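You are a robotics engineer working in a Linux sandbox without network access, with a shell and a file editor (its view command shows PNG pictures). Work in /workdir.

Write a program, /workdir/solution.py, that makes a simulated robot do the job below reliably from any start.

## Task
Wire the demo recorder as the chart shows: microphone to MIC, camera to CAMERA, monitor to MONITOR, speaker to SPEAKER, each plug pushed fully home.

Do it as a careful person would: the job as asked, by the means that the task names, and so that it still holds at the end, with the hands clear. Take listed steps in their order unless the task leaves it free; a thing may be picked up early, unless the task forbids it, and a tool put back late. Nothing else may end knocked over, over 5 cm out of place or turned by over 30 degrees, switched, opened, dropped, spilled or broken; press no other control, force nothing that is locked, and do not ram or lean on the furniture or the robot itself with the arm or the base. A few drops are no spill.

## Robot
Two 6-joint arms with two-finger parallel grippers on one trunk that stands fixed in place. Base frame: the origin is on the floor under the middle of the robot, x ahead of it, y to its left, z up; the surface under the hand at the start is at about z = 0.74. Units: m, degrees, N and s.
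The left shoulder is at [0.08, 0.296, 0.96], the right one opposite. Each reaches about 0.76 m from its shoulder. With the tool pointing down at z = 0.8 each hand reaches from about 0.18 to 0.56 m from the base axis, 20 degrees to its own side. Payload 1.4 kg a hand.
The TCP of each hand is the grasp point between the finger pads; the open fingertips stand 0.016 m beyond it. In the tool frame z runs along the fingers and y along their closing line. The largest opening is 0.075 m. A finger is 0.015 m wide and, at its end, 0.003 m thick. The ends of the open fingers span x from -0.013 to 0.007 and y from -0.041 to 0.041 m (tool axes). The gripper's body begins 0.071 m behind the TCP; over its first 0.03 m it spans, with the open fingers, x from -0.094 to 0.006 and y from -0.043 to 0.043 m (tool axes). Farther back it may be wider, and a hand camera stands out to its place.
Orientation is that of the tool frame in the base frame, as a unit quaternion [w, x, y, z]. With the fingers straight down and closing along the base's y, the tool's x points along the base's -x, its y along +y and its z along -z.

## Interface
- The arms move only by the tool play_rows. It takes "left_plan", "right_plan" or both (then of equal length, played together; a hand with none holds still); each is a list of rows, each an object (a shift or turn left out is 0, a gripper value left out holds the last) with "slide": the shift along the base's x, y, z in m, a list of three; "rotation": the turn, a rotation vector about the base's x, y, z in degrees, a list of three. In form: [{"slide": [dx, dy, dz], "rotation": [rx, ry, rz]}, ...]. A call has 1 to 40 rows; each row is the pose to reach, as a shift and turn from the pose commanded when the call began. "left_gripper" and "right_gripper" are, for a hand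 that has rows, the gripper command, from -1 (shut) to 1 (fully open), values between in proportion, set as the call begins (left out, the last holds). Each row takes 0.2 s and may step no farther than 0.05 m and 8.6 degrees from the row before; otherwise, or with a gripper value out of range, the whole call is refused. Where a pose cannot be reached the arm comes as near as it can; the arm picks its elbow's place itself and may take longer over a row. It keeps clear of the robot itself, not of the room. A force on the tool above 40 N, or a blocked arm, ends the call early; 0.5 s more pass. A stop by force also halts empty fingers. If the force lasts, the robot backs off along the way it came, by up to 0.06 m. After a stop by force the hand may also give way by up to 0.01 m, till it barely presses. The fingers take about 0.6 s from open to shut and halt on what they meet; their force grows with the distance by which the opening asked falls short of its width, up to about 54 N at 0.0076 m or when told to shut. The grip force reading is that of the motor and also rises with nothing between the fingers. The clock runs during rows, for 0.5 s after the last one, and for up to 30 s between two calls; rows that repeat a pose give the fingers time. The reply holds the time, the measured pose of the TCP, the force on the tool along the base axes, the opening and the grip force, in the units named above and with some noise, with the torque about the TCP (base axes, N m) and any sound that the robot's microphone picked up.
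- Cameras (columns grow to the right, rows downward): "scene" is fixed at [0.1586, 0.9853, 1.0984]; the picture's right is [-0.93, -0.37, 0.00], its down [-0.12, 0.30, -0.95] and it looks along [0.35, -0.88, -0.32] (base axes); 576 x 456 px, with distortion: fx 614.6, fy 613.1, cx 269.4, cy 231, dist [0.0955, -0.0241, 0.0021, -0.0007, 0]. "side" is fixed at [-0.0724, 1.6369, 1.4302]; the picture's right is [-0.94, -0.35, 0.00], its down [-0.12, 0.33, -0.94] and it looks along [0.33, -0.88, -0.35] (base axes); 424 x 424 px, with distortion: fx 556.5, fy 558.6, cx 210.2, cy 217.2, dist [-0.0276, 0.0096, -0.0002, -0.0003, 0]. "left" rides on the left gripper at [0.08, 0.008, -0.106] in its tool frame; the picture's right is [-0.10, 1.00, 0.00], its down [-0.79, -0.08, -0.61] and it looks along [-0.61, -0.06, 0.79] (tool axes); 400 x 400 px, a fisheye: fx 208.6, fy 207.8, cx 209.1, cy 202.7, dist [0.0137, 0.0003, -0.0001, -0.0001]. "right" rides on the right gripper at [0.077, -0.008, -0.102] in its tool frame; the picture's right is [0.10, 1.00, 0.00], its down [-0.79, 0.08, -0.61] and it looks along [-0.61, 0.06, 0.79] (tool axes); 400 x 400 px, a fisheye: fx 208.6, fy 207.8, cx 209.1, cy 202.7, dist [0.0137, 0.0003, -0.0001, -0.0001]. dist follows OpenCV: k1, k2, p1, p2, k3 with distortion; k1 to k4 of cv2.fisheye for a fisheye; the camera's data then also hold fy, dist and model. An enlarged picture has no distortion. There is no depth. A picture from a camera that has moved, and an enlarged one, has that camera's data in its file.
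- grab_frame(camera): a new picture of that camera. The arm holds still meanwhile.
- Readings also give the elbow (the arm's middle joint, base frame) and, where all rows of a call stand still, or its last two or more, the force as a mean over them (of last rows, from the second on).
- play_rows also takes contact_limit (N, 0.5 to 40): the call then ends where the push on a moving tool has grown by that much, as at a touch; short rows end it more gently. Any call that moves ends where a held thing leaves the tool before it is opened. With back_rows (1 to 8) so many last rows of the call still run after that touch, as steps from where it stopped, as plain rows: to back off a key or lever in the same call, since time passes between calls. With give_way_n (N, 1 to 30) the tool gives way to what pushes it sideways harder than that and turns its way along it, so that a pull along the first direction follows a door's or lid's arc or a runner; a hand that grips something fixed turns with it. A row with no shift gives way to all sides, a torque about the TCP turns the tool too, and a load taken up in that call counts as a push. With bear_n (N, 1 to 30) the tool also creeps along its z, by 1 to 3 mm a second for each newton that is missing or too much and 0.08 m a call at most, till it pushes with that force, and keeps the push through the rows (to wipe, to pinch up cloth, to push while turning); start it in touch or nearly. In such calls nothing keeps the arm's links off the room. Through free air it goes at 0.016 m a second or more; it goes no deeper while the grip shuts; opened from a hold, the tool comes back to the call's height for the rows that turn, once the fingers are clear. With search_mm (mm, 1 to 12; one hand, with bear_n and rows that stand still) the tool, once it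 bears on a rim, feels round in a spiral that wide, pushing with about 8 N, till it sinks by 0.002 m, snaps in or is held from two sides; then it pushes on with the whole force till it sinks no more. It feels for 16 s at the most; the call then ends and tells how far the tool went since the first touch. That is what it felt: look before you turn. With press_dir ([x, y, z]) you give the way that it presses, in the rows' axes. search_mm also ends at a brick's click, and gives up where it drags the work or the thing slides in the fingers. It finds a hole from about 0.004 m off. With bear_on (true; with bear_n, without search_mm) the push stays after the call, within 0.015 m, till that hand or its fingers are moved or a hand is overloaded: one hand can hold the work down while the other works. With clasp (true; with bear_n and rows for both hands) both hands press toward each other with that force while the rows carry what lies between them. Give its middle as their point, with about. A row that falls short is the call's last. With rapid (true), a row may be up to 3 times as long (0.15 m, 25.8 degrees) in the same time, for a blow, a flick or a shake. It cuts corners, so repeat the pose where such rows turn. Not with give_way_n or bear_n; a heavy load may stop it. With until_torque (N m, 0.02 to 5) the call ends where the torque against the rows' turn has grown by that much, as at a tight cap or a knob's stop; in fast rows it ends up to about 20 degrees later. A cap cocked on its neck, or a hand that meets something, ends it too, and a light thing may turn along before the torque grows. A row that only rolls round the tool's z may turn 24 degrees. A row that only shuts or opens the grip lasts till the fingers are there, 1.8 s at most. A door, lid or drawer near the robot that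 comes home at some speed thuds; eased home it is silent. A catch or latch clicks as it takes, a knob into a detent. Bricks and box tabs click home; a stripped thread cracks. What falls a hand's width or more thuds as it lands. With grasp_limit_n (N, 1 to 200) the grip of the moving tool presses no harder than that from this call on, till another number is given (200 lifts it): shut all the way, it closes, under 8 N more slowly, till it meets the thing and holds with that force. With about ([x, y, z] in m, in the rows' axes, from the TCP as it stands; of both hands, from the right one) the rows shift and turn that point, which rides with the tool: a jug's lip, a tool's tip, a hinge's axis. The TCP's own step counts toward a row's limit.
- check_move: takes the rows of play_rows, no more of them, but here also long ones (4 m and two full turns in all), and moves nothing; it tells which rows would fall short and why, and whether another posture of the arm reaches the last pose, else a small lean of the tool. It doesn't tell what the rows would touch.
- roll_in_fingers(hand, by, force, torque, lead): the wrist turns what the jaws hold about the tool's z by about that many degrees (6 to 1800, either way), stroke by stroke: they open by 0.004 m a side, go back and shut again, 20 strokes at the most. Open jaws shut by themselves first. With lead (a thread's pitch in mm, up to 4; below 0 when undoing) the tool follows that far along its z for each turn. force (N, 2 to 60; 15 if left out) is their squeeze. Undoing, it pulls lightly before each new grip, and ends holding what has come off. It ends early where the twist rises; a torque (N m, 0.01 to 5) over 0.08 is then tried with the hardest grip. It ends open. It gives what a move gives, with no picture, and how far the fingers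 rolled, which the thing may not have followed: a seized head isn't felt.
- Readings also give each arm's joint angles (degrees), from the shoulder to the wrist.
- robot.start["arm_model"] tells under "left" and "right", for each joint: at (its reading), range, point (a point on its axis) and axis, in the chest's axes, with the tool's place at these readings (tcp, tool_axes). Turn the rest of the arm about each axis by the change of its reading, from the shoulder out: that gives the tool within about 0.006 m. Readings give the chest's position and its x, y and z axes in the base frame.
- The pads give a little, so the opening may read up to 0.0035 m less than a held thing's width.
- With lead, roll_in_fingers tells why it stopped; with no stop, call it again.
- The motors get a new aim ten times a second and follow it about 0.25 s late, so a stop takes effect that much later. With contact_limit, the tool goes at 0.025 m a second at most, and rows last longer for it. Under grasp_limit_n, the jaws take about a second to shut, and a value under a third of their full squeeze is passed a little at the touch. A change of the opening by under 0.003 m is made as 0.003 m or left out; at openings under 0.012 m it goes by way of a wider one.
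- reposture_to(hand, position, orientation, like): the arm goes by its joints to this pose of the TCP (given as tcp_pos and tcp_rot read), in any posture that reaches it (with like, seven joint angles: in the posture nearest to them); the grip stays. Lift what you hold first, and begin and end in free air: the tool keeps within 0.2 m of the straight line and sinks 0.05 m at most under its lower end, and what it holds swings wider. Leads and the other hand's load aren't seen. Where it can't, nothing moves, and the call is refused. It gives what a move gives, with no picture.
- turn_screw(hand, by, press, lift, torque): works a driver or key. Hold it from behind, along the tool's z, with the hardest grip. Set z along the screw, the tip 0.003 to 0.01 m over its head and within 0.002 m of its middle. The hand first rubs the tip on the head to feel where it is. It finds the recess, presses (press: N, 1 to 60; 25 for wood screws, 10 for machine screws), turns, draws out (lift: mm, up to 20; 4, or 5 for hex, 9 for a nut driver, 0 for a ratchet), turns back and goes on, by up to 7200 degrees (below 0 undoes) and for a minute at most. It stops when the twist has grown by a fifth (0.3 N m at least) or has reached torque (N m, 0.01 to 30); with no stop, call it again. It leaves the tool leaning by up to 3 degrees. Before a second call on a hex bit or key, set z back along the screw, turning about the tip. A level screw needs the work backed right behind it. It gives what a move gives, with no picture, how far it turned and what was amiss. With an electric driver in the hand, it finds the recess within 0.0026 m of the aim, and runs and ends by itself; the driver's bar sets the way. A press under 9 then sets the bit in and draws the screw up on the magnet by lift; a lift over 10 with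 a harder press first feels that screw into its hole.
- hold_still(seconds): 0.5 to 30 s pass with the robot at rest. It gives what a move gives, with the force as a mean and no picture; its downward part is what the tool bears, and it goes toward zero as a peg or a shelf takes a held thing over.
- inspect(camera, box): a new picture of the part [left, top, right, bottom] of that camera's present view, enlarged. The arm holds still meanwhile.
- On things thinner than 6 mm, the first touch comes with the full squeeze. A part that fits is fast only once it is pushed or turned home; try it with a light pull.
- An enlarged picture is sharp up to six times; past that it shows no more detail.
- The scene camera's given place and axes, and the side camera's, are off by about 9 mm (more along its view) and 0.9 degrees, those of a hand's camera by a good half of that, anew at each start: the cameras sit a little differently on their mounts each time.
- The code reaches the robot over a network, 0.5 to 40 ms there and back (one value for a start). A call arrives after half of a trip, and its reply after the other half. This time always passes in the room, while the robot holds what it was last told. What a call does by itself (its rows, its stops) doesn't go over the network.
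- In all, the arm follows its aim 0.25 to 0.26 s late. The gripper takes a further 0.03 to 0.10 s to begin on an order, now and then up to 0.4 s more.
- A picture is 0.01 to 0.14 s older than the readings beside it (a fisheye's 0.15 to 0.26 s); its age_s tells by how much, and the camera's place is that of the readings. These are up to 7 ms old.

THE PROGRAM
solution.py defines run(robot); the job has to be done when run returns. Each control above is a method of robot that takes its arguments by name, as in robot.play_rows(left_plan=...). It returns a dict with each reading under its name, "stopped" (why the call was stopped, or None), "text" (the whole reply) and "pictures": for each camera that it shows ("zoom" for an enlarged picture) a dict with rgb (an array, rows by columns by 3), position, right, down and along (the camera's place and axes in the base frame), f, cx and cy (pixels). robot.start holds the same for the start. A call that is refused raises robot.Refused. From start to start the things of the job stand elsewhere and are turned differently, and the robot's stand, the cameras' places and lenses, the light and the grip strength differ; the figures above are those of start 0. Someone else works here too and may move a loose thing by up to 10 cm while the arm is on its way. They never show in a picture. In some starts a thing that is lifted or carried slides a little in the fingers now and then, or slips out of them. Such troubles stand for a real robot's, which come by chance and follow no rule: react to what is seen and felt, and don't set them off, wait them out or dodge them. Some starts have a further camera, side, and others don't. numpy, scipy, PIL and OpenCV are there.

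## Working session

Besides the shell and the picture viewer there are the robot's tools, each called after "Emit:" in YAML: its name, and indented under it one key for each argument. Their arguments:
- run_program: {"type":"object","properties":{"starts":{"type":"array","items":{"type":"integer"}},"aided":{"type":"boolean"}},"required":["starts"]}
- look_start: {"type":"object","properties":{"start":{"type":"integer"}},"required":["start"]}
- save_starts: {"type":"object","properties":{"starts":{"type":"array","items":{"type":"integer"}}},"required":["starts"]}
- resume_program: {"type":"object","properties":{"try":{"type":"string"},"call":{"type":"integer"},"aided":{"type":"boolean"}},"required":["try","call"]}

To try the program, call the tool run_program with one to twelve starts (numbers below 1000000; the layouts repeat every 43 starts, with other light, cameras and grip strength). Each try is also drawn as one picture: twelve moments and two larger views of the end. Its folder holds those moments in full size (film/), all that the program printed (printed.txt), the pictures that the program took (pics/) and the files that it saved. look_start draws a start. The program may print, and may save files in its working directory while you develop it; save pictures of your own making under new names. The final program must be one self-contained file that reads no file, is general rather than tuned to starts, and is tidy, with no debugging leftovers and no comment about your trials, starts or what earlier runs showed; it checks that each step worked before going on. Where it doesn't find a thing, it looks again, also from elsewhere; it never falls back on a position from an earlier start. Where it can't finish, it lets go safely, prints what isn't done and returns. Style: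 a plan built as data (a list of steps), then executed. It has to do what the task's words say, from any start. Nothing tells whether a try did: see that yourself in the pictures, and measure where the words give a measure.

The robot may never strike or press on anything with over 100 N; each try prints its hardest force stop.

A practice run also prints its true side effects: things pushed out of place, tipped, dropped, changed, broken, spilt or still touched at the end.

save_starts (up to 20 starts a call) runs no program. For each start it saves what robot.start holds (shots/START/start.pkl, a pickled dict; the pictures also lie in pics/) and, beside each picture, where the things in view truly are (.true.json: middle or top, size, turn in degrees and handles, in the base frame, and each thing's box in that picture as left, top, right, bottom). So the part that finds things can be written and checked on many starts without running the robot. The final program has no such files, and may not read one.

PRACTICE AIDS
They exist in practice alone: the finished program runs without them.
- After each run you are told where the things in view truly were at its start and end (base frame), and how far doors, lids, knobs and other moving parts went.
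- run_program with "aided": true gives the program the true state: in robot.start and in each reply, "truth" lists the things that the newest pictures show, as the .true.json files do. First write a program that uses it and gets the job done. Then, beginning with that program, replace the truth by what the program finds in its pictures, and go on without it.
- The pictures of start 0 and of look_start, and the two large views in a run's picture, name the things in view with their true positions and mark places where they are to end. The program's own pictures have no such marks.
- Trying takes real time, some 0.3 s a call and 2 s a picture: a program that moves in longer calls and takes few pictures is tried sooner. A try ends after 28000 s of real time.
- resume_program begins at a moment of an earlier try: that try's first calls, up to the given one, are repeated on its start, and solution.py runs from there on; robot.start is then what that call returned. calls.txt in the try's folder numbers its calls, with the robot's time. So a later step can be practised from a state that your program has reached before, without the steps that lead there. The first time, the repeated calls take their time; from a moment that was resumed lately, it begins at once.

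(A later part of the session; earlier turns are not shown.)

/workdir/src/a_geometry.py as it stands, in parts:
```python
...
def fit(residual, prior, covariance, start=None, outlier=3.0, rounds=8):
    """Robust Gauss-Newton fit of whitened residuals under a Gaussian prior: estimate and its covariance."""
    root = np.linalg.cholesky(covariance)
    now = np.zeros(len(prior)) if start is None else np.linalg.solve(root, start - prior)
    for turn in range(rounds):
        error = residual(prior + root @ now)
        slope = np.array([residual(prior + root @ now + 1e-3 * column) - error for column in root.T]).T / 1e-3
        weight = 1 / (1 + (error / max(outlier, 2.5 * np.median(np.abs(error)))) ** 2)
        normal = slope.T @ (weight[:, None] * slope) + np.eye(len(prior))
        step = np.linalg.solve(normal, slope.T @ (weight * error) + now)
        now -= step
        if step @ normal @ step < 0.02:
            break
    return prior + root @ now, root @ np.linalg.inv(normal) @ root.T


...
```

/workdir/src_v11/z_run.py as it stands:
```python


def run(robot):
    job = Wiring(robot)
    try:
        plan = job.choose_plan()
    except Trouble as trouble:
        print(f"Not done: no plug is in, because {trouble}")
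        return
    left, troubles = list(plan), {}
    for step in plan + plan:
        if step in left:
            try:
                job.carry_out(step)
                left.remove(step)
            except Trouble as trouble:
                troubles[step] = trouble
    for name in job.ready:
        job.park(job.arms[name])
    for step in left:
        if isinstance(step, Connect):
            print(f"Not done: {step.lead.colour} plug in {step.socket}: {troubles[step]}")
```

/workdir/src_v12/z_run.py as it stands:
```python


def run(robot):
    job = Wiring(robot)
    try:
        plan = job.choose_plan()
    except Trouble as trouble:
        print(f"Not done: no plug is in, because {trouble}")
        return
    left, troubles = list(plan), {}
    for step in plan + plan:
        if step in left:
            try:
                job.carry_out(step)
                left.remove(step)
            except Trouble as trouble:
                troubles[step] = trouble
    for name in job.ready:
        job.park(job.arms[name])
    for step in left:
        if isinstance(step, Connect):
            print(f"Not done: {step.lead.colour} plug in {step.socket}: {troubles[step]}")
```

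```bash
cd /workdir && cat src/b_panels.py src/d_plugs.py && sed -n 85,205p src/c_arm.py
```

```text
# ---------------------------------------------------------------- the devices and their panels

# Letter metrics in thousandths of an em: advance, left and right edge of the ink.
GLYPHS = dict(A=(722, 25, 699), C=(722, 41, 692), D=(722, 67, 680), E=(667, 67, 628), H=(722, 67, 655),
              I=(278, 67, 211), K=(722, 67, 714), M=(833, 67, 766), N=(722, 67, 655), O=(778, 41, 736),
              P=(667, 67, 633), R=(722, 67, 703), S=(667, 29, 627), T=(611, 11, 599), U=(722, 60, 661))
# Lettering, in mm: text, y and z of its middle, em size.
UPPER, LOWER = 57.85, 13.65
WORDS = (("OUT", 255.3, UPPER, 11.8), ("MICROPHONE", 255.1, LOWER, 8.7), ("OUT", 166.3, UPPER, 11.8),
         ("CAMERA", 166.3, LOWER, 12.3), ("MIC", 84.3, UPPER, 11.7), ("CAMERA", 28.4, UPPER, 10.65),
         ("MONITOR", -27.6, UPPER, 9.93), ("SPEAKER", -83.5, UPPER, 9.66), ("RECORDER", 0.45, LOWER, 10.48),
         ("IN", -165.4, UPPER, 12), ("MONITOR", -165.5, LOWER, 12.24), ("IN", -259.4, UPPER, 12),
         ("SPEAKER", -259.3, LOWER, 12.27))
# Sockets, in mm: y of the middle, width and height (equal for a round one).
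SOCKETS = {"microphone": (255, 7.4, 7.4), "camera": (166, 15.2, 5.6), "MIC": (84, 7.4, 7.4),
           "CAMERA": (28, 15.2, 5.6), "MONITOR": (-28, 15.2, 5.6), "SPEAKER": (-84, 4.5, 4.5),
           "monitor": (-166, 15.2, 5.6), "speaker": (-260, 4.5, 4.5)}
INK_STEP, INK_LEFT, INK_TOP = 0.0002, 0.32, 0.07

Sighting = namedtuple("Sighting", "point ray spread")


def draw_panels():
    """The ink on the panels as one picture, and the landmarks in it (y, z, width, height)."""
    font, marks = ImageFont.load_default(200), []
    ink = np.zeros((700, 6400), np.float32)
    for text, y, z, em in WORDS:
        y = begin = y + sum(GLYPHS[letter][0] for letter in text) * em / 2000
        top, bottom = round(700 - 10 * z - 3.45 * em), round(700 - 10 * z + 3.45 * em)
        for letter in text:
            glyph = Image.new("L", (300, 300))
            ImageDraw.Draw(glyph).text((30, 10), letter, 255, font, stroke_width=6)
            advance, first, last = np.array(GLYPHS[letter]) * em / 1000
            left, right = round(3200 - 10 * (y - first)), round(3200 - 10 * (y - last))
            ink[top:bottom, left:right] = cv2.resize(np.float32(glyph.crop(glyph.getbbox())) / 255,
                                                     (right - left, bottom - top), interpolation=cv2.INTER_AREA)
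            y -= advance
        cuts = np.linspace(begin + 1.2, y - 1.2, max(1, round((begin - y) / 22)) + 1)
        marks += [((a + b) / 2, z, a - b, 0.69 * em + 3.4) for a, b in zip(cuts, cuts[1:])]
    up, across = np.ogrid[69.95:0:-0.1, 319.95:-320:-0.1]
    up = up - SOCKET_HEIGHT * 1000
    for y, width, height in SOCKETS.values():
        ink[np.hypot(across - y, up) < width / 2 if width == height
            else (abs(across - y) < width / 2) & (abs(up) < height / 2)] = 1
        marks.append((y, SOCKET_HEIGHT * 1000, width + 8, height + 8))
    return cv2.resize(ink, None, fx=0.5, fy=0.5, interpolation=cv2.INTER_AREA), np.array(marks) / 1000


INK, MARKS = draw_panels()


@functools.lru_cache(None)
def mark_picture(index, step, blur_y, blur_z):
    y, z, width, height = MARKS[index]
    column, row = (INK_LEFT - y) / INK_STEP - 0.5, (INK_TOP - z) / INK_STEP - 0.5
    first = int(column) - 150
    soft = cv2.GaussianBlur(INK[:, first:first + 300], (0, 0), sigmaX=blur_y, sigmaY=blur_z)
    wide, high = int(width / 2 / step), int(height / 2 / step)
    rows, columns = np.mgrid[-high:high + 1, -wide:wide + 1] * step / INK_STEP
    return -cv2.remap(soft, np.float32(columns + column - first), np.float32(rows + row), cv2.INTER_LINEAR)


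def match_marks(view, radius, hidden):
    """For each landmark in view: its place, the pixel's size there, and a map of how well it fits nearby."""
    grey = view.rgb.mean(2)
    for index, (y, z, _, _) in enumerate(MARKS):
        point = np.array([0, y, z])
        if view.frame[0, 3] > -0.02 or not view.sees(point, 6):
            continue
        pixels = view.project(point + [[0, 0, 0], [0, 0.001, 0], [0, 0, 0.001]])
        grain = 0.001 / np.linalg.norm(pixels[1:] - pixels[0], axis=1)
        if grain.max() > 0.0035 or hidden[int(pixels[0, 1]), int(pixels[0, 0])]:
            continue
        step = INK_STEP if grain.min() < 0.0004 and radius < 0.005 else 0.0005
        wanted = mark_picture(index, step, *np.maximum(1, np.round(0.8 * grain / INK_STEP)))
        high, wide = np.array(wanted.shape) // 2 + int(radius / step)
        down, right = np.mgrid[-high:high + 1, -wide:wide + 1] * step
        seen = view.sample(point - np.dstack([0 * down, right, down]), grey)
        yield point, grain.min(), step, cv2.matchTemplate(seen, wanted, cv2.TM_CCOEFF_NORMED)


def best_shift(scores, step):
    """Height and place (as a shift on the panel) of a score map's peak; no height if it lies on the rim."""
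    row, column = np.unravel_index(scores.argmax(), scores.shape)
    middle = len(scores) // 2
    if max(abs(row - middle), abs(column - middle)) == middle:
        return 0, np.zeros(3)
    fine = [(a - c) / (2 * (a - 2 * b + c) - 1e-9)
            for a, b, c in (scores[row, column - 1:column + 2], scores[row - 1:row + 2, column])]
    return scores[row, column], -step * np.array([0, column - middle + fine[0], row - middle + fine[1]])


def sight_marks(view, radius, hidden):
    found = []
    for point, grain, step, scores in match_marks(view, radius, hidden):
        score, shift = best_shift(scores, step)
        if score > 0.74:
            local = view.local(point + shift)
            found.append(Sighting(point, unit(local), np.hypot(0.00012, 0.17 * grain) / np.linalg.norm(local)))
    return found


def common_shift(view, radius, hidden):
    """The shift on the panel that most landmarks agree on, with the strength of that agreement."""
    votes = np.zeros((2 * int(radius / 0.0005) + 1,) * 2, np.float32)
    for point, _, step, scores in match_marks(view, radius, hidden):
        aside = abs(point[1] - view.frame[1, 3])
        slack = 2 * int((0.001 + 0.05 * aside) / step) + 1
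        votes += cv2.dilate(np.clip(scores - 0.45, 0, 1) ** 2, np.ones((slack, slack))) / (1 + (aside / 0.15) ** 2)
    return best_shift(cv2.GaussianBlur(votes, (0, 0), 1.5), 0.0005)


def sighting_errors(camera, sightings):
    points, rays, spreads = (np.array(part) for part in zip(*sightings))
    return (unit(apply(inverse(camera), points)) - rays) / spreads[:, None]


def guess_rows(views, least):
    """Poses of the row frame in the base frame that score this much on the recorder's blue top, best first."""
    step, half = 0.005, 36
    x, y = np.mgrid[-0.15:0.85:step, -0.8:0.8:step]
    plane = np.dstack([x, y, np.full_like(x, BENCH_HEIGHT + 0.069)])
    layers = []
    for view in views:
        red, green, blue = np.log(cv2.GaussianBlur(view.rgb, (0, 0), 0.8) + 12).transpose(2, 0, 1)
        shown = view.sees(plane)
        layers.append([shown * view.sample(plane, np.float32(np.clip(tint, 0, 1)))
                       for tint in ((blue - red - 0.15) / 0.25, (red - np.maximum(green, blue) - 0.45) / 0.3)])
    offsets = np.dstack(np.mgrid[-half:half + 1, -half:half + 1] * step)
    guesses = []
    for heading in range(-75, 76, 3):
        ahead, aside = (offsets @ level(0, 0, 0, heading)[:2, :2] - (0.055, 0)).transpose(2, 0, 1)
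        top = (abs(ahead) < 0.055) & (abs(aside) < 0.115)
        rim = (abs(ahead) < 0.085) & (abs(aside) < 0.15) & ~top
        key = np.uint8((abs(ahead) < 0.015) & (abs(aside + 0.06) < 0.015))
        shape = np.float32(top / top.sum() - rim / rim.sum())
        score = sum(cv2.dilate(np.float32(np.maximum(0, cv2.filter2D(np.float32(blue), -1, shape))
                                          * (1 + cv2.dilate(np.float32(red), key).clip(0))), np.ones((3, 3)))
                    for blue, red in layers)
        score = cv2.GaussianBlur(score, (0, 0), 1.5)
        facing = x * np.cos(heading * DEG) + y * np.sin(heading * DEG)
        score *= (facing > 0.3) & (np.hypot(x, y) < 0.62)
        best = np.unravel_index(score.argmax(), score.shape)
        guesses.append((score[best], x[best], y[best], heading))
    rows = []
    for score, *place, heading in sorted(guesses, reverse=True):
        row = level(*place, BENCH_HEIGHT, heading)
        if score > least and all(np.linalg.norm(gap(row, other) * [1, 1, 1, 0, 0, 0.2]) > 0.04 for other in rows):
            rows.append(row)
    return rows[:4]


# ---------------------------------------------------------------- the plugs and how they are seen

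# A plug's frame sits in the middle of its body, x toward the pin. Sections are (width, height).
# A pin that has sunk deeper than `entry` is in its socket, not on the rim.
Lead = namedtuple("Lead", "colour body pin pin_length entry")
RED = Lead("red", (0.0147, 0.0147), (0.0063, 0.0063), 0.030, 0.0028)
GREY = Lead("grey", (0.021, 0.012), (0.014, 0.0045), 0.009, 0.0011)
BLACK = Lead("black", (0.021, 0.012), (0.014, 0.0045), 0.009, 0.0011)
GREEN = Lead("green", (0.012, 0.012), (0.0035, 0.0035), 0.014, 0.0018)
BODY_END, RELIEF_END = 0.016, -0.026
EDGE_KERNEL = np.float32([[1, 2, 3, 4, 5, 0, -5, -4, -3, -2, -1]]) / 15


def ring(x, width, height):
    """Points round a cross-section: a circle, or a rectangle with rounded corners."""
    angle = np.arange(24) * 15 * DEG + 7.5 * DEG
    round_part = np.c_[np.cos(angle), np.sin(angle)]
    radius = width / 2 if width == height else 0.0016
    return np.c_[np.full(24, x), np.sign(round_part) * (np.array([width, height]) / 2 - radius) + radius * round_part]


def plug_solids(lead):
    """Body, strain relief and pin, as convex solids."""
    tip, blunt = BODY_END + lead.pin_length, np.array(lead.pin) - 0.4 * lead.pin[1]
    edge = 0.0003 if lead.body[0] == lead.body[1] else 0.0011
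    return (np.vstack([ring(end * (BODY_END - inset), *(np.array(lead.body) - 2 * (edge - inset)))
                       for end in (1, -1) for inset in (0, edge)]),
            np.vstack([ring(RELIEF_END, 0.0055, 0.0055), ring(-BODY_END, 0.008, 0.008)]),
            np.vstack([ring(BODY_END, *lead.pin), ring(tip - 0.3 * lead.pin[1], *lead.pin), ring(tip, *blunt)]))


def ramp(values, low, high):
    return np.float32(np.clip((values - low) / (high - low), 0, 1))


def tones_of(view):
    return np.log(cv2.GaussianBlur(view.rgb, (0, 0), 1.0 if view.model is None else 0.5) + 10)


def likeness(view, lead, hidden):
    """Per pixel, from 0 to 1: how much it looks like this lead's plastic, and how little like the bench."""
    tones = tones_of(view)
    free = tones[~hidden & (view.rgb.sum(2) > 150)][::7]
    warmth = np.where(abs(free[:, 0] - free[:, 1] - 0.12) < 0.22, free[:, 0] - free[:, 2], -1)
    wood = np.median(free[warmth >= np.percentile(warmth, 75) - 0.08], axis=0)
    red, green, blue = (tones - wood).transpose(2, 0, 1)
    neutral = ramp(blue - red, 0.06, 0.26)
    plain = ramp(abs(red - green), 0.5, 0.3)
    plastic = {"red": ramp(red - green + 0.7 * np.maximum(blue - green, 0), 0.12, 0.42),
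               "green": ramp(green - red, 0.15, 0.45),
               "grey": neutral * plain * ramp(green, -0.95, -0.7),
               "black": ramp(red, -0.55, -1.0) * plain}[lead.colour]
    return plastic, np.max([plastic, neutral, ramp(red, -0.55, -0.9)], axis=0)


def outline(view, solids, plug, hidden):
    """Points of the plug (in its frame) on its silhouette, their outward normals in the picture, and their solids."""
    shapes = [np.float32(view.project(apply(plug, solid))) for solid in solids]
    hulls = [cv2.convexHull(shape, returnPoints=False)[:, 0] for shape in shapes]
    spacing = 0.0012 * view.focal[0] / np.linalg.norm(view.local(plug[:3, 3]))
    found = []
    for part, (solid, shape, hull) in enumerate(zip(solids, shapes, hulls)):
        closed = np.r_[hull, hull[0]]
        run = np.r_[0, np.cumsum(np.linalg.norm(np.diff(shape[closed], axis=0), axis=1))]
        for place in np.arange(spacing / 2, run[-1], spacing):
            edge = np.searchsorted(run, place) - 1
            share = (place - run[edge]) / (run[edge + 1] - run[edge])
            first, second = closed[edge:edge + 2]
            pixel = shape[first] + share * (shape[second] - shape[first])
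            normal = unit((shape[second] - shape[first])[::-1] * (1, -1))
            normal *= np.sign(normal @ (pixel - shape.mean(0)))
            beyond = pixel + 0.7 * spacing * normal
            if not (0 <= beyond.min() and (beyond < view.size - 1).all()) or hidden[int(beyond[1]), int(beyond[0])]:
                continue
            if all(cv2.pointPolygonTest(shapes[other][hulls[other]], beyond.tolist(), False) < 0
                   for other in range(len(solids)) if other != part):
                found.append((solid[first] + share * (solid[second] - solid[first]), normal, part))
    return [np.array(column) for column in zip(*found)] if len(found) > 8 else None


def fit_plug(view, lead, guess, spread, hidden, reaches=(0.005, 0.003, 0.0015, 0.001)):
    """Fits a plug's silhouette to a picture: its pose, and the share of the silhouette that was found there."""
    images, solids = (*likeness(view, lead, hidden), tones_of(view)), plug_solids(lead)
    step = 0.0002 * view.focal[0] / np.linalg.norm(view.local(guess[:3, 3]))
    state, agreed, prior = np.zeros(7), 0, np.diag(np.r_[spread, step] ** 2)
    for reach in reaches:
        edge = outline(view, solids, guess @ pose(state[:3], state[3:6]), hidden)
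        if edge is None:
            return guess, 0
        points, normals, parts = edge

        def pixels(trial):
            return view.project(apply(guess @ pose(trial[:3], trial[3:6]), points)) + trial[6] * normals

        offsets = np.arange(-int(reach / 0.0002) - 5, int(reach / 0.0002) + 6) * step
        lines = np.float32(pixels(state)[:, None] + offsets[:, None] * normals[:, None])
        profiles = [cv2.remap(image, lines[..., 0], lines[..., 1], cv2.INTER_LINEAR, borderMode=cv2.BORDER_REPLICATE)
                    for image in images]
        plastic, foreign, tones = (cv2.filter2D(profile, -1, EDGE_KERNEL)[:, 5:-5] for profile in profiles)
        contrast = np.abs(tones).max(2)
        drops = 0.65 * np.where(parts[:, None] == 2, foreign, plastic) + 0.55 * contrast / (contrast + 0.15)
        if lead in (RED, GREEN):
            # An edge with the same vivid colour beyond it is only that of a shadow.
            drops *= 1 - 0.9 * profiles[0][:, 10:]
        offsets = offsets[5:-5]
        best = (drops * (1 - 0.3 * (offsets / offsets[-1]) ** 2)).argmax(1)
        near = np.maximum(drops, 0) ** 2 * (abs(offsets - offsets[best][:, None]) < 2.5 * step) + 1e-9
        seen = pixels(state) + (near @ offsets / near.sum(1))[:, None] * normals
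        weight = ramp(drops.max(1), 0.12, 0.5) * np.where(parts == 2, 0.6, 1)

        def errors(trial):
            return ((pixels(trial) - seen) * normals).sum(1) / (1.5 * step)

        state = fit(lambda trial: errors(trial) * weight, np.zeros(7), prior, state, 2.0, 4)[0]
        agreed = np.mean(((abs(errors(state)) < 2.2) * (weight > 0.25))[parts < 2]) if (parts < 2).any() else 0
    return guess @ pose(state[:3], state[3:6]), agreed


def resting(lead, x, y, heading, pitch=0, roll=0):
    """The pose of a plug that touches the bench in this attitude."""
    plug = grip_pose(x, y, 0, heading, pitch, roll)
    return pose((0, 0, -apply(plug, np.vstack(plug_solids(lead)))[:, 2].min())) @ plug


def fit_lying(view, lead, guess, spread, hidden, dips=()):
    """Fits a plug on the bench. Its cable may dip its nose, and roll a flat one part way or onto its narrow side."""
    place = *guess[:2, 3], heading_of(guess)
    best = fit_plug(view, lead, resting(lead, *place), spread, hidden)
    if best[1] > (0.93 if dips else 0.85):
        return best
    loose = np.maximum(spread, (0, 0, 0.0015, 8 * DEG, 5 * DEG, 0))
    fits = [fit_plug(view, lead, resting(lead, *place, -dip), loose, hidden) for dip in dips]
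    # Seen from behind, the top face alone looks like a dipped plug that lies farther on.
    fits = [(plug, agreed - 25 * max(0, (inverse(guess) @ plug)[0, 3])) for plug, agreed in fits if plug[2, 0] < -0.07]
    if lead.body[0] != lead.body[1]:
        fits.append(fit_plug(view, lead, resting(lead, *place, 0, 90), spread[[0, 2, 1, 3, 5, 4]], hidden))
        loose = np.maximum(spread, (0, 0, 0.001, 8 * DEG, 0, 0))
        fits += [fit_plug(view, lead, resting(lead, *place, 0, roll), loose, hidden) for roll in (20, -20) if dips]
    return max([best] + [other for other in fits if other[1] > 0.25 + 0.77 * best[1]], key=lambda result: result[1])


def plastic_on(view, lead, hidden, frame, xs, ys):
    """Map of this lead's plastic on a patch of a frame's xy plane, in steps of 1 mm; one half where it is hidden."""
    x, y = np.mgrid[slice(*xs, 0.001), slice(*ys, 0.001)]
    points = apply(frame, np.dstack([x, y, 0 * x]))
    shown = view.sees(points) & (view.sample(points, np.float32(hidden)) == 0)
    return np.where(shown, view.sample(points, likeness(view, lead, hidden)[0]), 0.5)


def streaks(mask):
    """Those blots of a map that are long enough to be pieces of a lead."""
    _, labels, stats, _ = cv2.connectedComponentsWithStats(np.uint8(mask))
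    return mask & (stats[:, 2:4].max(1) > 45)[labels]


def spot_plugs(view, lead, hidden):
    """Likely poses of this lead's plugs on the bench, with their scores, best first."""
    step, half = 0.001, 30
    x, y = np.mgrid[-0.22:0.22:step, -0.22:0.22:step]
    plane = np.dstack([x + view.frame[0, 3], y + view.frame[1, 3], np.full_like(x, lead.body[1] / 2)])
    steep = unit(view.frame[:3, 3] - plane)[..., 2] > 0.5
    shown = np.float32(view.sees(plane) & steep & (view.sample(plane, np.float32(hidden)) == 0))
    plastic, foreign = (view.sample(plane, image) * shown for image in likeness(view, lead, hidden))
    foreign = np.maximum(0.4 * (1 - shown), 0.5 * (foreign + plastic))
    offsets = np.dstack(np.mgrid[-half:half + 1, -half:half + 1] * step)
    scores = []
    for heading in range(0, 360, 10):
        ahead, aside = (offsets @ level(0, 0, 0, heading)[:2, :2]).transpose(2, 0, 1)
        aside = abs(aside) - lead.body[0] / 2
        body = (abs(ahead) < BODY_END) & (aside < 0)
        relief = (ahead < -BODY_END) & (ahead > RELIEF_END - 0.003) & (aside < 0.003 - lead.body[0] / 2)
        around = (abs(ahead) < 0.027) & (aside < 0.009) & (aside > 0.003)
        around |= (abs(abs(ahead) - 0.023) < 0.004) & (aside > 0.006 - lead.body[0] / 2) & (aside < 0.003) & (ahead < 0)
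        around |= (abs(ahead - (0.028 if lead is GREY else 0.023)) < 0.004) & (aside < 0.003)
        scores.append(cv2.filter2D(plastic, -1, np.float32(0.85 * body / body.sum() + 0.15 * relief / relief.sum()))
                      - cv2.filter2D(foreign, -1, np.float32(around / around.sum())))
    on_top = (plane[..., 0] > BENCH_EDGE + 0.003) & (abs(plane[..., 1]) < BENCH_SIDE - 0.003)
    best, turn, found = np.max(scores, axis=0) * on_top, np.argmax(scores, axis=0), []
    while best.max() > 0.4 and len(found) < 4:
        at = np.unravel_index(best.argmax(), best.shape)
        found.append((best[at], level(*plane[at], 10 * turn[at])))
        best[np.linalg.norm(plane - plane[at], axis=2) < 0.04] = 0
    return found
        return None
    middle = nose.mean(0)
    return middle + outward * (end - middle @ outward)


class Arm:
    """One arm: where it truly is in the row frame, how to get it somewhere, and what its camera sees."""

    def __init__(self, robot, readings, name, obstacles):
        self.robot, self.readings, self.name, self.obstacles = robot, readings, name, obstacles
        self.side = 1 if name == "left" else -1
        self.chain = Chain(readings["arm_model"][name],
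                           pose(readings["chest position"], np.array(readings["chest axes"]).T))
        self.assume(np.eye(4))
        self.camera = inverse(self.tool_read) @ View(readings["pictures"][name]).read
        self.aim, self.lead, self.sag = self.joints, np.zeros(6), np.zeros(6)
        self.heard_snap, self.adrift, self.carried = False, False, None

    # -- readings

    def reading(self, what):
        return np.array(self.readings[f"{self.name}_{what}"], float)

    @property
    def opening(self):
        return float(self.reading("width"))

    @property
    def holding(self):
        return self.opening > 0.003 and self.reading("finger_force") > 20

    @property
    def tool_read(self):
        return pose(self.reading("tcp_pos"), Rotation.from_quat(np.roll(self.reading("tcp_rot"), -1)).as_matrix())

    @property
    def joints(self):
        return self.chain.solve(self.tool_read, self.reading("joint angles")[self.chain.used] * DEG)[0]

    @property
    def grip(self):
        """True pose of the grip frame."""
        return self.model(self.joints)(self.state) @ GRIP_IN_TOOL

    # -- calibration

    def assume(self, row):
        """Begins the calibration anew, from a guess of the row frame's pose in the base frame."""
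        self.row, self.state, self.covariance = row, CALIBRATION_MEAN.copy(), np.diag(CALIBRATION_SPREAD ** 2)

    def model(self, joints):
        """The true pose of the tool at these joint readings, as a function of the calibration."""
        load, shoulder = self.chain.load(joints), pose(self.chain.points[0])
        before, after = inverse(self.row) @ shoulder, inverse(shoulder)

        def tool(state):
            bent = self.chain.forward(joints + state[OFFSETS] + state[SAG] * load)[0]
            return before @ pose(*state[STAND].reshape(2, 3)) @ after @ bent @ pose(*state[PLAY].reshape(2, 3))
        return tool

    def mount(self, state):
        """Pose of the camera in the tool frame."""
        return self.camera @ pose(*state[MOUNT].reshape(2, 3))

    def camera_model(self, view):
        joints = self.chain.solve(view.read @ inverse(self.camera), self.joints)[0]
        tool = self.model(joints)
        return lambda state: tool(state) @ self.mount(state)

    def forget_play(self, before):
        """After a move the play in the joints has settled anew, the more so the longer the move was."""
        step = gap(self.tool_read, before)
        keep = np.ones(len(self.state))
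        keep[PLAY] = 0.93 * np.exp(-np.linalg.norm(step[:3]) / 0.15 - np.linalg.norm(step[3:]) / 0.7)
        self.state = self.state * keep
        self.covariance = self.covariance * np.outer(keep, keep) + np.diag((1 - keep ** 2) * CALIBRATION_SPREAD ** 2)

    def register(self, view, search=0.005, least=4, bent=False):
        """Refines the calibration on the lettering in a picture; True if enough of that was seen.

        An arm that pushes, or is stretched far, may be `bent` well beyond its usual play.
        """
        camera, state, prior = self.camera_model(view), self.state.copy(), self.covariance.copy()
        prior[PLAY, PLAY] += bent * np.diag(BENT_SPREAD ** 2)
        view.frame = camera(state)
        hidden = self.hidden(view, 0.0)
        if search > 0.008:
            state[:3] -= self.row[:3, :3] @ common_shift(view, search, hidden)[1]
        for radius in (0.012, 0.007, 0.004) if search > 0.008 else (search,):
            view.frame = camera(state)
            found = sight_marks(view, radius, hidden)
            if len(found) < least:
                break
            state, covariance = fit(lambda trial: sighting_errors(camera(trial), found).ravel(),
                                    self.state, prior, state)
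        agreed = (np.linalg.norm(sighting_errors(camera(state), found), axis=1) < 3).sum() if found else 0
        good = agreed >= max(least, 0.6 * len(found))
        if good:
            self.state, self.covariance = state, covariance
        view.frame = camera(self.state)
        return good

    def locate(self, search=0.005):
        """Takes a picture to make sure of where the hand is; True if the lettering told that."""
        view = self.look()
        return self.register(view, search) or self.register(view, 0.03, 9, bent=True)

    def grip_under_load(self, least, search):
        """Pose of the grip while it pushes and the arm bends, from a picture; None if too little is seen."""
        saved = self.state, self.covariance
        grip = self.grip if self.register(self.look(), search, least, bent=True) else None
        self.state, self.covariance = saved
        return grip

    def calibrate_fingertips(self):
        """Refines the camera's mount on the two open fingertips; True if both were seen where they can be."""
        found = []
        for side in (1, -1):
            tip = (FINGERTIP + (0, self.opening / 2, 0)) * (1, side, 1)
            view = self.zoom(apply(self.grip @ TOOL_IN_GRIP, tip), 0.024)
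            pixel = find_fingertip(view, view.frame @ inverse(self.mount(self.state)), self.opening, side)
```

```bash
cd /workdir && sed -i 's/    for turn in range(rounds):/    for _ in range(rounds):/' src/a_geometry.py && tools/build.sh src/z_run.py && cp -r src src_v13 && python3 -c "import importlib.util as u;s=u.spec_from_file_location('s','solution.py');m=u.module_from_spec(s);s.loader.exec_module(m);print(m.run)" && md5sum solution.py; rm -rf __pycache__
```

```text
<function run at 0x7fd486d99800>
5a049321fa6fa1c3fbc60a161821b025  solution.py
```

Emit:
run_program:
  starts: [300,301,302,303,304,305,306,307,308,309,310,311]

```text
start 300: the program ran to its end; ended at 771 s after 574 calls; force stops 0; side effects: none; picture: runs/051_start300/film.png
truly, at the start (base frame, m): red microphone lead middle [0.495, 0.297, 0.744]; red microphone plug middle [0.362, 0.236, 0.747], turned 105.0 degrees; red microphone plug middle [0.641, 0.309, 0.747], turned -75.0 degrees; grey video lead middle [0.632, 0.391, 0.743]; grey video plug middle [0.496, 0.396, 0.746], turned 77.0 degrees; grey video plug middle [0.757, 0.336, 0.746], turned -103.0 degrees; black video lead middle [0.473, -0.52, 0.743]; black video plug middle [0.351, -0.459, 0.746], turned 74.0 degrees; black video plug middle [0.608, -0.531, 0.746], turned -106.0 degrees; green speaker lead middle [0.599, -0.415, 0.743]; green speaker plug middle [0.461, -0.409, 0.746], turned 98.0 degrees; green speaker plug middle [0.73, -0.371, 0.746], turned -82.0 degrees
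truly, at the end (base frame, m): red microphone lead middle [0.419, 0.102, 0.765]; red microphone plug middle [0.494, 0.019, 0.78], turned -90.0 degrees; red microphone plug middle [0.494, 0.19, 0.78], turned -90.0 degrees; grey video lead middle [0.41, 0.03, 0.769]; grey video plug middle [0.483, -0.037, 0.78], turned -92.0 degrees; grey video plug middle [0.483, 0.101, 0.78], turned -90.0 degrees; black video lead middle [0.411, -0.16, 0.765]; black video plug middle [0.483, -0.094, 0.78], turned -89.0 degrees; black video plug middle [0.483, -0.231, 0.78], turned -90.0 degrees; green speaker lead middle [0.419, -0.235, 0.768]; green speaker plug middle [0.486, -0.149, 0.78], turned -89.0 degrees; green speaker plug middle [0.486, -0.325, 0.78], turned -89.0 degrees

start 301: the program ran to its end; ended at 820 s after 605 calls; force stops 0; side effects: none; picture: runs/051_start301/film.png
truly, at the start (base frame, m): red microphone lead middle [0.521, 0.453, 0.744]; red microphone plug middle [0.376, 0.438, 0.747], turned 86.0 degrees; red microphone plug middle [0.663, 0.417, 0.747], turned -94.0 degrees; grey video lead middle [0.442, 0.537, 0.743]; grey video plug middle [0.312, 0.5, 0.746], turned 95.0 degrees; grey video plug middle [0.578, 0.524, 0.746], turned -85.0 degrees; black video lead middle [0.49, -0.385, 0.743]; black video plug middle [0.354, -0.389, 0.746], turned 102.0 degrees; black video plug middle [0.615, -0.332, 0.746], turned -78.0 degrees; green speaker lead middle [0.576, -0.308, 0.743]; green speaker plug middle [0.447, -0.268, 0.746], turned 83.0 degrees; green speaker plug middle [0.716, -0.303, 0.746], turned -97.0 degrees
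truly, at the end (base frame, m): red microphone lead middle [0.369, 0.252, 0.765]; red microphone plug middle [0.444, 0.169, 0.78], turned -90.0 degrees; red microphone plug middle [0.444, 0.34, 0.78], turned -90.0 degrees; grey video lead middle [0.361, 0.179, 0.767]; grey video plug middle [0.433, 0.113, 0.78], turned -90.0 degrees; grey video plug middle [0.433, 0.251, 0.781], turned -90.0 degrees; black video lead middle [0.361, -0.009, 0.766]; black video plug middle [0.433, 0.056, 0.78], turned -89.0 degrees; black video plug middle [0.433, -0.081, 0.78], turned -90.0 degrees; green speaker lead middle [0.37, -0.082, 0.77]; green speaker plug middle [0.436, 0.001, 0.78], turned -89.0 degrees; green speaker plug middle [0.436, -0.175, 0.781], turned -90.0 degrees

start 302: the program ran to its end; ended at 891 s after 637 calls; force stops 0; side effects: none; picture: runs/051_start302/film.png
truly, at the start (base frame, m): red microphone lead middle [0.579, 0.354, 0.744]; red microphone plug middle [0.433, 0.368, 0.747], turned 74.0 degrees; red microphone plug middle [0.71, 0.291, 0.747], turned -106.0 degrees; grey video lead middle [0.497, 0.518, 0.743]; grey video plug middle [0.361, 0.517, 0.746], turned 80.0 degrees; grey video plug middle [0.624, 0.469, 0.746], turned -100.0 degrees; black video lead middle [0.45, -0.433, 0.743]; black video plug middle [0.314, -0.442, 0.746], turned 105.0 degrees; black video plug middle [0.572, -0.375, 0.746], turned -75.0 degrees; green speaker lead middle [0.538, -0.357, 0.743]; green speaker plug middle [0.414, -0.306, 0.746], turned 76.0 degrees; green speaker plug middle [0.678, -0.372, 0.746], turned -104.0 degrees
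truly, at the end (base frame, m): red microphone lead middle [0.37, 0.202, 0.764]; red microphone plug middle [0.444, 0.119, 0.78], turned -90.0 degrees; red microphone plug middle [0.444, 0.29, 0.78], turned -90.0 degrees; grey video lead middle [0.36, 0.13, 0.767]; grey video plug middle [0.433, 0.063, 0.78], turned -92.0 degrees; grey video plug middle [0.433, 0.201, 0.781], turned -90.0 degrees; black video lead middle [0.362, -0.06, 0.763]; black video plug middle [0.433, 0.006, 0.78], turned -89.0 degrees; black video plug middle [0.433, -0.131, 0.78], turned -91.0 degrees; green speaker lead middle [0.372, -0.131, 0.77]; green speaker plug middle [0.435, -0.049, 0.78], turned -89.0 degrees; green speaker plug middle [0.436, -0.225, 0.781], turned -90.0 degrees

start 303: the program ran to its end; ended at 843 s after 613 calls; force stops 1, the hardest at 40 N; side effects: none; picture: runs/051_start303/film.png
truly, at the start (base frame, m): red microphone lead middle [0.525, 0.353, 0.744]; red microphone plug middle [0.38, 0.37, 0.747], turned 73.0 degrees; red microphone plug middle [0.655, 0.286, 0.747], turned -107.0 degrees; grey video lead middle [0.501, 0.519, 0.743]; grey video plug middle [0.366, 0.501, 0.746], turned 87.0 degrees; grey video plug middle [0.633, 0.487, 0.746], turned -93.0 degrees; black video lead middle [0.447, -0.442, 0.743]; black video plug middle [0.317, -0.403, 0.746], turned 84.0 degrees; black video plug middle [0.583, -0.431, 0.746], turned -96.0 degrees; green speaker lead middle [0.483, -0.351, 0.743]; green speaker plug middle [0.348, -0.322, 0.746], turned 89.0 degrees
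truly, at the end (base frame, m): red microphone lead middle [0.369, 0.202, 0.764]; red microphone plug middle [0.444, 0.119, 0.78], turned -90.0 degrees; red microphone plug middle [0.444, 0.29, 0.78], turned -90.0 degrees; grey video lead middle [0.36, 0.13, 0.769]; grey video plug middle [0.433, 0.063, 0.78], turned -91.0 degrees; grey video plug middle [0.433, 0.201, 0.781], turned -90.0 degrees; black video lead middle [0.362, -0.06, 0.764]; black video plug middle [0.433, 0.006, 0.78], turned -89.0 degrees; black video plug middle [0.433, -0.131, 0.78], turned -90.0 degrees; green speaker lead middle [0.37, -0.135, 0.767]; green speaker plug middle [0.436, -0.049, 0.78], turned -89.0 degrees; green speaker plug middle [0.436, -0.225, 0.78], turned -90.0 degrees

start 304: the program ran to its end; ended at 832 s after 606 calls; force stops 0; side effects: none; picture: runs/051_start304/film.png
truly, at the start (base frame, m): red microphone lead middle [0.462, 0.396, 0.744]; red microphone plug middle [0.324, 0.348, 0.747], turned 99.0 degrees; red microphone plug middle [0.608, 0.394, 0.747], turned -81.0 degrees; grey video lead middle [0.595, 0.43, 0.744]; grey video plug middle [0.464, 0.393, 0.746], turned 95.0 degrees; grey video plug middle [0.73, 0.417, 0.746], turned -85.0 degrees; black video lead middle [0.619, -0.366, 0.743]; black video plug middle [0.487, -0.401, 0.746], turned 116.0 degrees; black video plug middle [0.728, -0.286, 0.746], turned -64.0 degrees; green speaker lead middle [0.57, -0.301, 0.743]; green speaker plug middle [0.433, -0.324, 0.746], turned 110.0 degrees; green speaker plug middle [0.688, -0.231, 0.746], turned -70.0 degrees
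truly, at the end (base frame, m): red microphone lead middle [0.37, 0.202, 0.762]; red microphone plug middle [0.444, 0.119, 0.78], turned -90.0 degrees; red microphone plug middle [0.444, 0.29, 0.78], turned -90.0 degrees; grey video lead middle [0.363, 0.13, 0.762]; grey video plug middle [0.433, 0.063, 0.78], turned -90.0 degrees; grey video plug middle [0.433, 0.201, 0.781], turned -90.0 degrees; black video lead middle [0.361, -0.06, 0.765]; black video plug middle [0.433, 0.006, 0.78], turned -89.0 degrees; black video plug middle [0.433, -0.131, 0.78], turned -90.0 degrees; green speaker lead middle [0.369, -0.135, 0.768]; green speaker plug middle [0.436, -0.049, 0.78], turned -89.0 degrees; green speaker plug middle [0.436, -0.225, 0.78], turned -90.0 degrees

start 305: the program ran to its end; ended at 910 s after 652 calls; force stops 0; side effects: none; picture: runs/051_start305/film.png
truly, at the start (base frame, m): red microphone lead middle [0.468, 0.511, 0.744]; red microphone plug middle [0.326, 0.475, 0.747], turned 94.0 degrees; red microphone plug middle [0.614, 0.497, 0.747], turned -86.0 degrees; grey video lead middle [0.442, 0.565, 0.743]; grey video plug middle [0.308, 0.542, 0.746], turned 89.0 degrees; grey video plug middle [0.575, 0.536, 0.746], turned -91.0 degrees; black video lead middle [0.547, -0.259, 0.743]; black video plug middle [0.433, -0.186, 0.746], turned 68.0 degrees; black video plug middle [0.681, -0.284, 0.746], turned -112.0 degrees; green speaker lead middle [0.481, -0.151, 0.744]; green speaker plug middle [0.362, -0.082, 0.746], turned 72.0 degrees; wiring chart middle [0.717, 0.25, 0.873], turned -92.0 degrees; mixing palette middle [0.654, -0.671, 0.929], turned -89.0 degrees
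truly, at the end (base frame, m): red microphone lead middle [0.369, 0.302, 0.765]; red microphone plug middle [0.444, 0.219, 0.78], turned -90.0 degrees; red microphone plug middle [0.444, 0.39, 0.78], turned -90.0 degrees; grey video lead middle [0.36, 0.23, 0.767]; grey video plug middle [0.433, 0.163, 0.78], turned -91.0 degrees; grey video plug middle [0.433, 0.301, 0.78], turned -90.0 degrees; black video lead middle [0.361, 0.041, 0.766]; black video plug middle [0.433, 0.107, 0.78], turned -89.0 degrees; black video plug middle [0.433, -0.031, 0.78], turned -91.0 degrees; green speaker lead middle [0.37, -0.034, 0.77]; green speaker plug middle [0.436, 0.051, 0.78], turned -89.0 degrees; green speaker plug middle [0.436, -0.125, 0.78], turned -90.0 degrees

start 306: the program ran to its end; ended at 890 s after 641 calls; force stops 0; side effects: none; picture: runs/051_start306/film.png
truly, at the start (base frame, m): red microphone lead middle [0.549, 0.308, 0.744]; red microphone plug middle [0.406, 0.286, 0.747], turned 89.0 degrees; red microphone plug middle [0.694, 0.281, 0.747], turned -91.0 degrees; grey video lead middle [0.454, 0.362, 0.743]; grey video plug middle [0.321, 0.337, 0.746], turned 90.0 degrees; grey video plug middle [0.587, 0.336, 0.746], turned -90.0 degrees; black video lead middle [0.594, -0.448, 0.744]; black video plug middle [0.46, -0.426, 0.746], turned 90.0 degrees; black video plug middle [0.726, -0.416, 0.746], turned -88.0 degrees; green speaker lead middle [0.472, -0.444, 0.743]; green speaker plug middle [0.336, -0.419, 0.746], turned 90.0 degrees; green speaker plug middle [0.608, -0.419, 0.746], turned -90.0 degrees
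truly, at the end (base frame, m): red microphone lead middle [0.37, 0.1, 0.765]; red microphone plug middle [0.444, 0.019, 0.78], turned -90.0 degrees; red microphone plug middle [0.444, 0.19, 0.78], turned -90.0 degrees; grey video lead middle [0.362, 0.03, 0.764]; grey video plug middle [0.433, -0.037, 0.78], turned -91.0 degrees; grey video plug middle [0.433, 0.101, 0.781], turned -90.0 degrees; black video lead middle [0.361, -0.16, 0.766]; black video plug middle [0.433, -0.094, 0.78], turned -89.0 degrees; black video plug middle [0.433, -0.231, 0.781], turned -91.0 degrees; green speaker lead middle [0.369, -0.235, 0.769]; green speaker plug middle [0.436, -0.149, 0.78], turned -89.0 degrees; green speaker plug middle [0.436, -0.325, 0.78], turned -90.0 degrees

start 307: the program ran to its end; ended at 852 s after 605 calls; force stops 0; side effects: none; picture: runs/051_start307/film.png
truly, at the start (base frame, m): red microphone lead middle [0.498, 0.334, 0.744]; red microphone plug middle [0.352, 0.326, 0.747], turned 83.0 degrees; red microphone plug middle [0.638, 0.291, 0.747], turned -97.0 degrees; grey video lead middle [0.548, 0.418, 0.743]; grey video plug middle [0.413, 0.402, 0.746], turned 86.0 degrees; grey video plug middle [0.68, 0.382, 0.746], turned -94.0 degrees; black video lead middle [0.587, -0.439, 0.743]; black video plug middle [0.469, -0.371, 0.746], turned 71.0 degrees; black video plug middle [0.722, -0.458, 0.746], turned -109.0 degrees; green speaker lead middle [0.499, -0.368, 0.743]; green speaker plug middle [0.364, -0.344, 0.746], turned 91.0 degrees; green speaker plug middle [0.636, -0.339, 0.746], turned -89.0 degrees
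truly, at the end (base frame, m): red microphone lead middle [0.369, 0.152, 0.765]; red microphone plug middle [0.444, 0.069, 0.78], turned -90.0 degrees; red microphone plug middle [0.444, 0.24, 0.78], turned -90.0 degrees; grey video lead middle [0.36, 0.08, 0.769]; grey video plug middle [0.433, 0.013, 0.78], turned -91.0 degrees; grey video plug middle [0.433, 0.151, 0.78], turned -90.0 degrees; black video lead middle [0.361, -0.11, 0.766]; black video plug middle [0.433, -0.044, 0.78], turned -89.0 degrees; black video plug middle [0.433, -0.181, 0.78], turned -91.0 degrees; green speaker lead middle [0.37, -0.184, 0.769]; green speaker plug middle [0.436, -0.099, 0.78], turned -89.0 degrees; green speaker plug middle [0.436, -0.275, 0.78], turned -90.0 degrees

start 308: the program ran to its end; ended at 829 s after 606 calls; force stops 0; side effects: none; picture: runs/051_start308/film.png
truly, at the start (base frame, m): red microphone lead middle [0.544, 0.462, 0.744]; red microphone plug middle [0.412, 0.4, 0.747], turned 105.0 degrees; red microphone plug middle [0.69, 0.474, 0.747], turned -75.0 degrees; grey video lead middle [0.56, 0.407, 0.743]; grey video plug middle [0.436, 0.351, 0.746], turned 103.0 degrees; grey video plug middle [0.696, 0.412, 0.746], turned -77.0 degrees; black video lead middle [0.6, -0.42, 0.743]; black video plug middle [0.465, -0.409, 0.746], turned 96.0 degrees; black video plug middle [0.73, -0.381, 0.746], turned -84.0 degrees; green speaker lead middle [0.534, -0.302, 0.743]; green speaker plug middle [0.403, -0.259, 0.746], turned 82.0 degrees; green speaker plug middle [0.673, -0.295, 0.746], turned -98.0 degrees
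truly, at the end (base frame, m): red microphone lead middle [0.369, 0.202, 0.766]; red microphone plug middle [0.444, 0.119, 0.78], turned -90.0 degrees; red microphone plug middle [0.444, 0.29, 0.78], turned -90.0 degrees; grey video lead middle [0.36, 0.13, 0.767]; grey video plug middle [0.433, 0.063, 0.78], turned -91.0 degrees; grey video plug middle [0.433, 0.201, 0.78], turned -90.0 degrees; black video lead middle [0.361, -0.06, 0.766]; black video plug middle [0.433, 0.007, 0.78], turned -89.0 degrees; black video plug middle [0.433, -0.131, 0.78], turned -90.0 degrees; green speaker lead middle [0.369, -0.135, 0.768]; green speaker plug middle [0.436, -0.049, 0.78], turned -89.0 degrees; green speaker plug middle [0.436, -0.225, 0.78], turned -90.0 degrees

start 309: the program ran to its end; ended at 870 s after 612 calls; force stops 0; side effects: none; picture: runs/051_start309/film.png
truly, at the start (base frame, m): red microphone lead middle [0.519, 0.41, 0.744]; red microphone plug middle [0.376, 0.382, 0.747], turned 91.0 degrees; red microphone plug middle [0.664, 0.388, 0.747], turned -89.0 degrees; grey video lead middle [0.515, 0.5, 0.743]; grey video plug middle [0.385, 0.459, 0.746], turned 96.0 degrees; grey video plug middle [0.65, 0.489, 0.746], turned -84.0 degrees; black video lead middle [0.605, -0.367, 0.743]; black video plug middle [0.489, -0.297, 0.746], turned 70.0 degrees; black video plug middle [0.74, -0.389, 0.746], turned -110.0 degrees; green speaker lead middle [0.515, -0.379, 0.743]; green speaker plug middle [0.399, -0.301, 0.746], turned 67.0 degrees; green speaker plug middle [0.65, -0.416, 0.746], turned -116.0 degrees
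truly, at the end (base frame, m): red microphone lead middle [0.419, 0.202, 0.765]; red microphone plug middle [0.494, 0.119, 0.78], turned -90.0 degrees; red microphone plug middle [0.494, 0.29, 0.78], turned -90.0 degrees; grey video lead middle [0.41, 0.13, 0.766]; grey video plug middle [0.483, 0.064, 0.78], turned -91.0 degrees; grey video plug middle [0.483, 0.201, 0.78], turned -90.0 degrees; black video lead middle [0.411, -0.059, 0.766]; black video plug middle [0.483, 0.007, 0.78], turned -89.0 degrees; black video plug middle [0.483, -0.131, 0.78], turned -91.0 degrees; green speaker lead middle [0.419, -0.135, 0.769]; green speaker plug middle [0.486, -0.049, 0.78], turned -89.0 degrees; green speaker plug middle [0.486, -0.225, 0.78], turned -89.0 degrees

start 310: the program ran to its end; ended at 835 s after 606 calls; force stops 0; side effects: none; picture: runs/051_start310/film.png
truly, at the start (base frame, m): red microphone lead middle [0.589, 0.347, 0.744]; red microphone plug middle [0.449, 0.305, 0.747], turned 97.0 degrees; red microphone plug middle [0.734, 0.339, 0.747], turned -83.0 degrees; grey video lead middle [0.502, 0.409, 0.743]; grey video plug middle [0.373, 0.368, 0.746], turned 97.0 degrees; grey video plug middle [0.638, 0.399, 0.746], turned -83.0 degrees; black video lead middle [0.554, -0.441, 0.743]; black video plug middle [0.421, -0.413, 0.746], turned 89.0 degrees; black video plug middle [0.688, -0.419, 0.746], turned -91.0 degrees; green speaker lead middle [0.423, -0.403, 0.745]; green speaker plug middle [0.297, -0.349, 0.746], turned 77.0 degrees; green speaker plug middle [0.562, -0.407, 0.746], turned -103.0 degrees
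truly, at the end (base frame, m): red microphone lead middle [0.37, 0.102, 0.764]; red microphone plug middle [0.444, 0.019, 0.78], turned -90.0 degrees; red microphone plug middle [0.444, 0.19, 0.78], turned -90.0 degrees; grey video lead middle [0.36, 0.029, 0.769]; grey video plug middle [0.433, -0.037, 0.78], turned -91.0 degrees; grey video plug middle [0.433, 0.101, 0.781], turned -90.0 degrees; black video lead middle [0.362, -0.16, 0.765]; black video plug middle [0.433, -0.094, 0.78], turned -89.0 degrees; black video plug middle [0.433, -0.231, 0.78], turned -91.0 degrees; green speaker lead middle [0.369, -0.234, 0.769]; green speaker plug middle [0.436, -0.149, 0.78], turned -89.0 degrees; green speaker plug middle [0.436, -0.325, 0.78], turned -90.0 degrees

start 311: the program ran to its end; ended at 1201 s after 1007 calls; force stops 5, the hardest at 40 N; side effects: none; picture: runs/051_start311/film.png
truly, at the start (base frame, m): red microphone lead middle [0.179, 0.596, 0.744]; red microphone plug middle [0.102, 0.471, 0.747], turned 138.0 degrees; red microphone plug middle [0.294, 0.686, 0.747], turned -42.0 degrees; grey video lead middle [0.153, 0.69, 0.743]; grey video plug middle [0.115, 0.559, 0.746], turned 153.0 degrees; grey video plug middle [0.236, 0.797, 0.746], turned -27.0 degrees; black video lead middle [0.734, 0.09, 0.743]; black video plug middle [0.628, 0.004, 0.746], turned 140.0 degrees; black video plug middle [0.8, 0.208, 0.746], turned -40.0 degrees; green speaker lead middle [0.703, 0.133, 0.743]; green speaker plug middle [0.603, 0.037, 0.746], turned 145.0 degrees; green speaker plug middle [0.76, 0.259, 0.746], turned -35.0 degrees
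truly, at the end (base frame, m): red microphone lead middle [0.204, 0.433, 0.782]; red microphone plug middle [0.179, 0.519, 0.78], turned -46.0 degrees; red microphone plug middle [0.3, 0.398, 0.78], turned -45.0 degrees; grey video lead middle [0.234, 0.35, 0.761]; grey video plug middle [0.235, 0.449, 0.78], turned -46.0 degrees; grey video plug middle [0.333, 0.351, 0.78], turned -45.0 degrees; black video lead middle [0.367, 0.213, 0.769]; black video plug middle [0.372, 0.311, 0.78], turned -44.0 degrees; black video plug middle [0.47, 0.214, 0.78], turned -46.0 degrees; green speaker lead middle [0.426, 0.166, 0.769]; green speaker plug middle [0.414, 0.274, 0.78], turned -45.0 degrees; green speaker plug middle [0.538, 0.149, 0.78], turned -45.0 degrees; wiring chart middle [0.545, 0.56, 0.873], turned -42.0 degrees
```

```bash
cd /workdir && for s in $(seq 300 311); do echo "$s: printed=[$(cat runs/051_start$s/printed.txt | head -3)]"; done; ls runs/051_start302 runs/051_start302/film; ls runs/051_start302/pics | tail -5; head -5 runs/051_start302/calls.txt; md5sum solution.py
```

```text
300: printed=[]
301: printed=[]
302: printed=[]
303: printed=[]
304: printed=[]
305: printed=[]
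306: printed=[]
307: printed=[]
308: printed=[]
309: printed=[]
310: printed=[]
311: printed=[]
runs/051_start302:
calls.txt
film
film.png
pics
printed.txt
solution.py

runs/051_start302/film:
00_0s.png
01_42s.png
02_64s.png
03_104s.png
04_150s.png
05_210s.png
06_276s.png
07_384s.png
08_536s.png
09_707s.png
10_786s.png
11_891s.png
682_right.png
688_right.json
688_right.png
689_zoom.json
689_zoom.png
1 0.7 s check_move
2 5.0 s play_rows
3 5.0 s grab_frame
4 7.7 s play_rows
5 7.7 s grab_frame
5a049321fa6fa1c3fbc60a161821b025  solution.py
```

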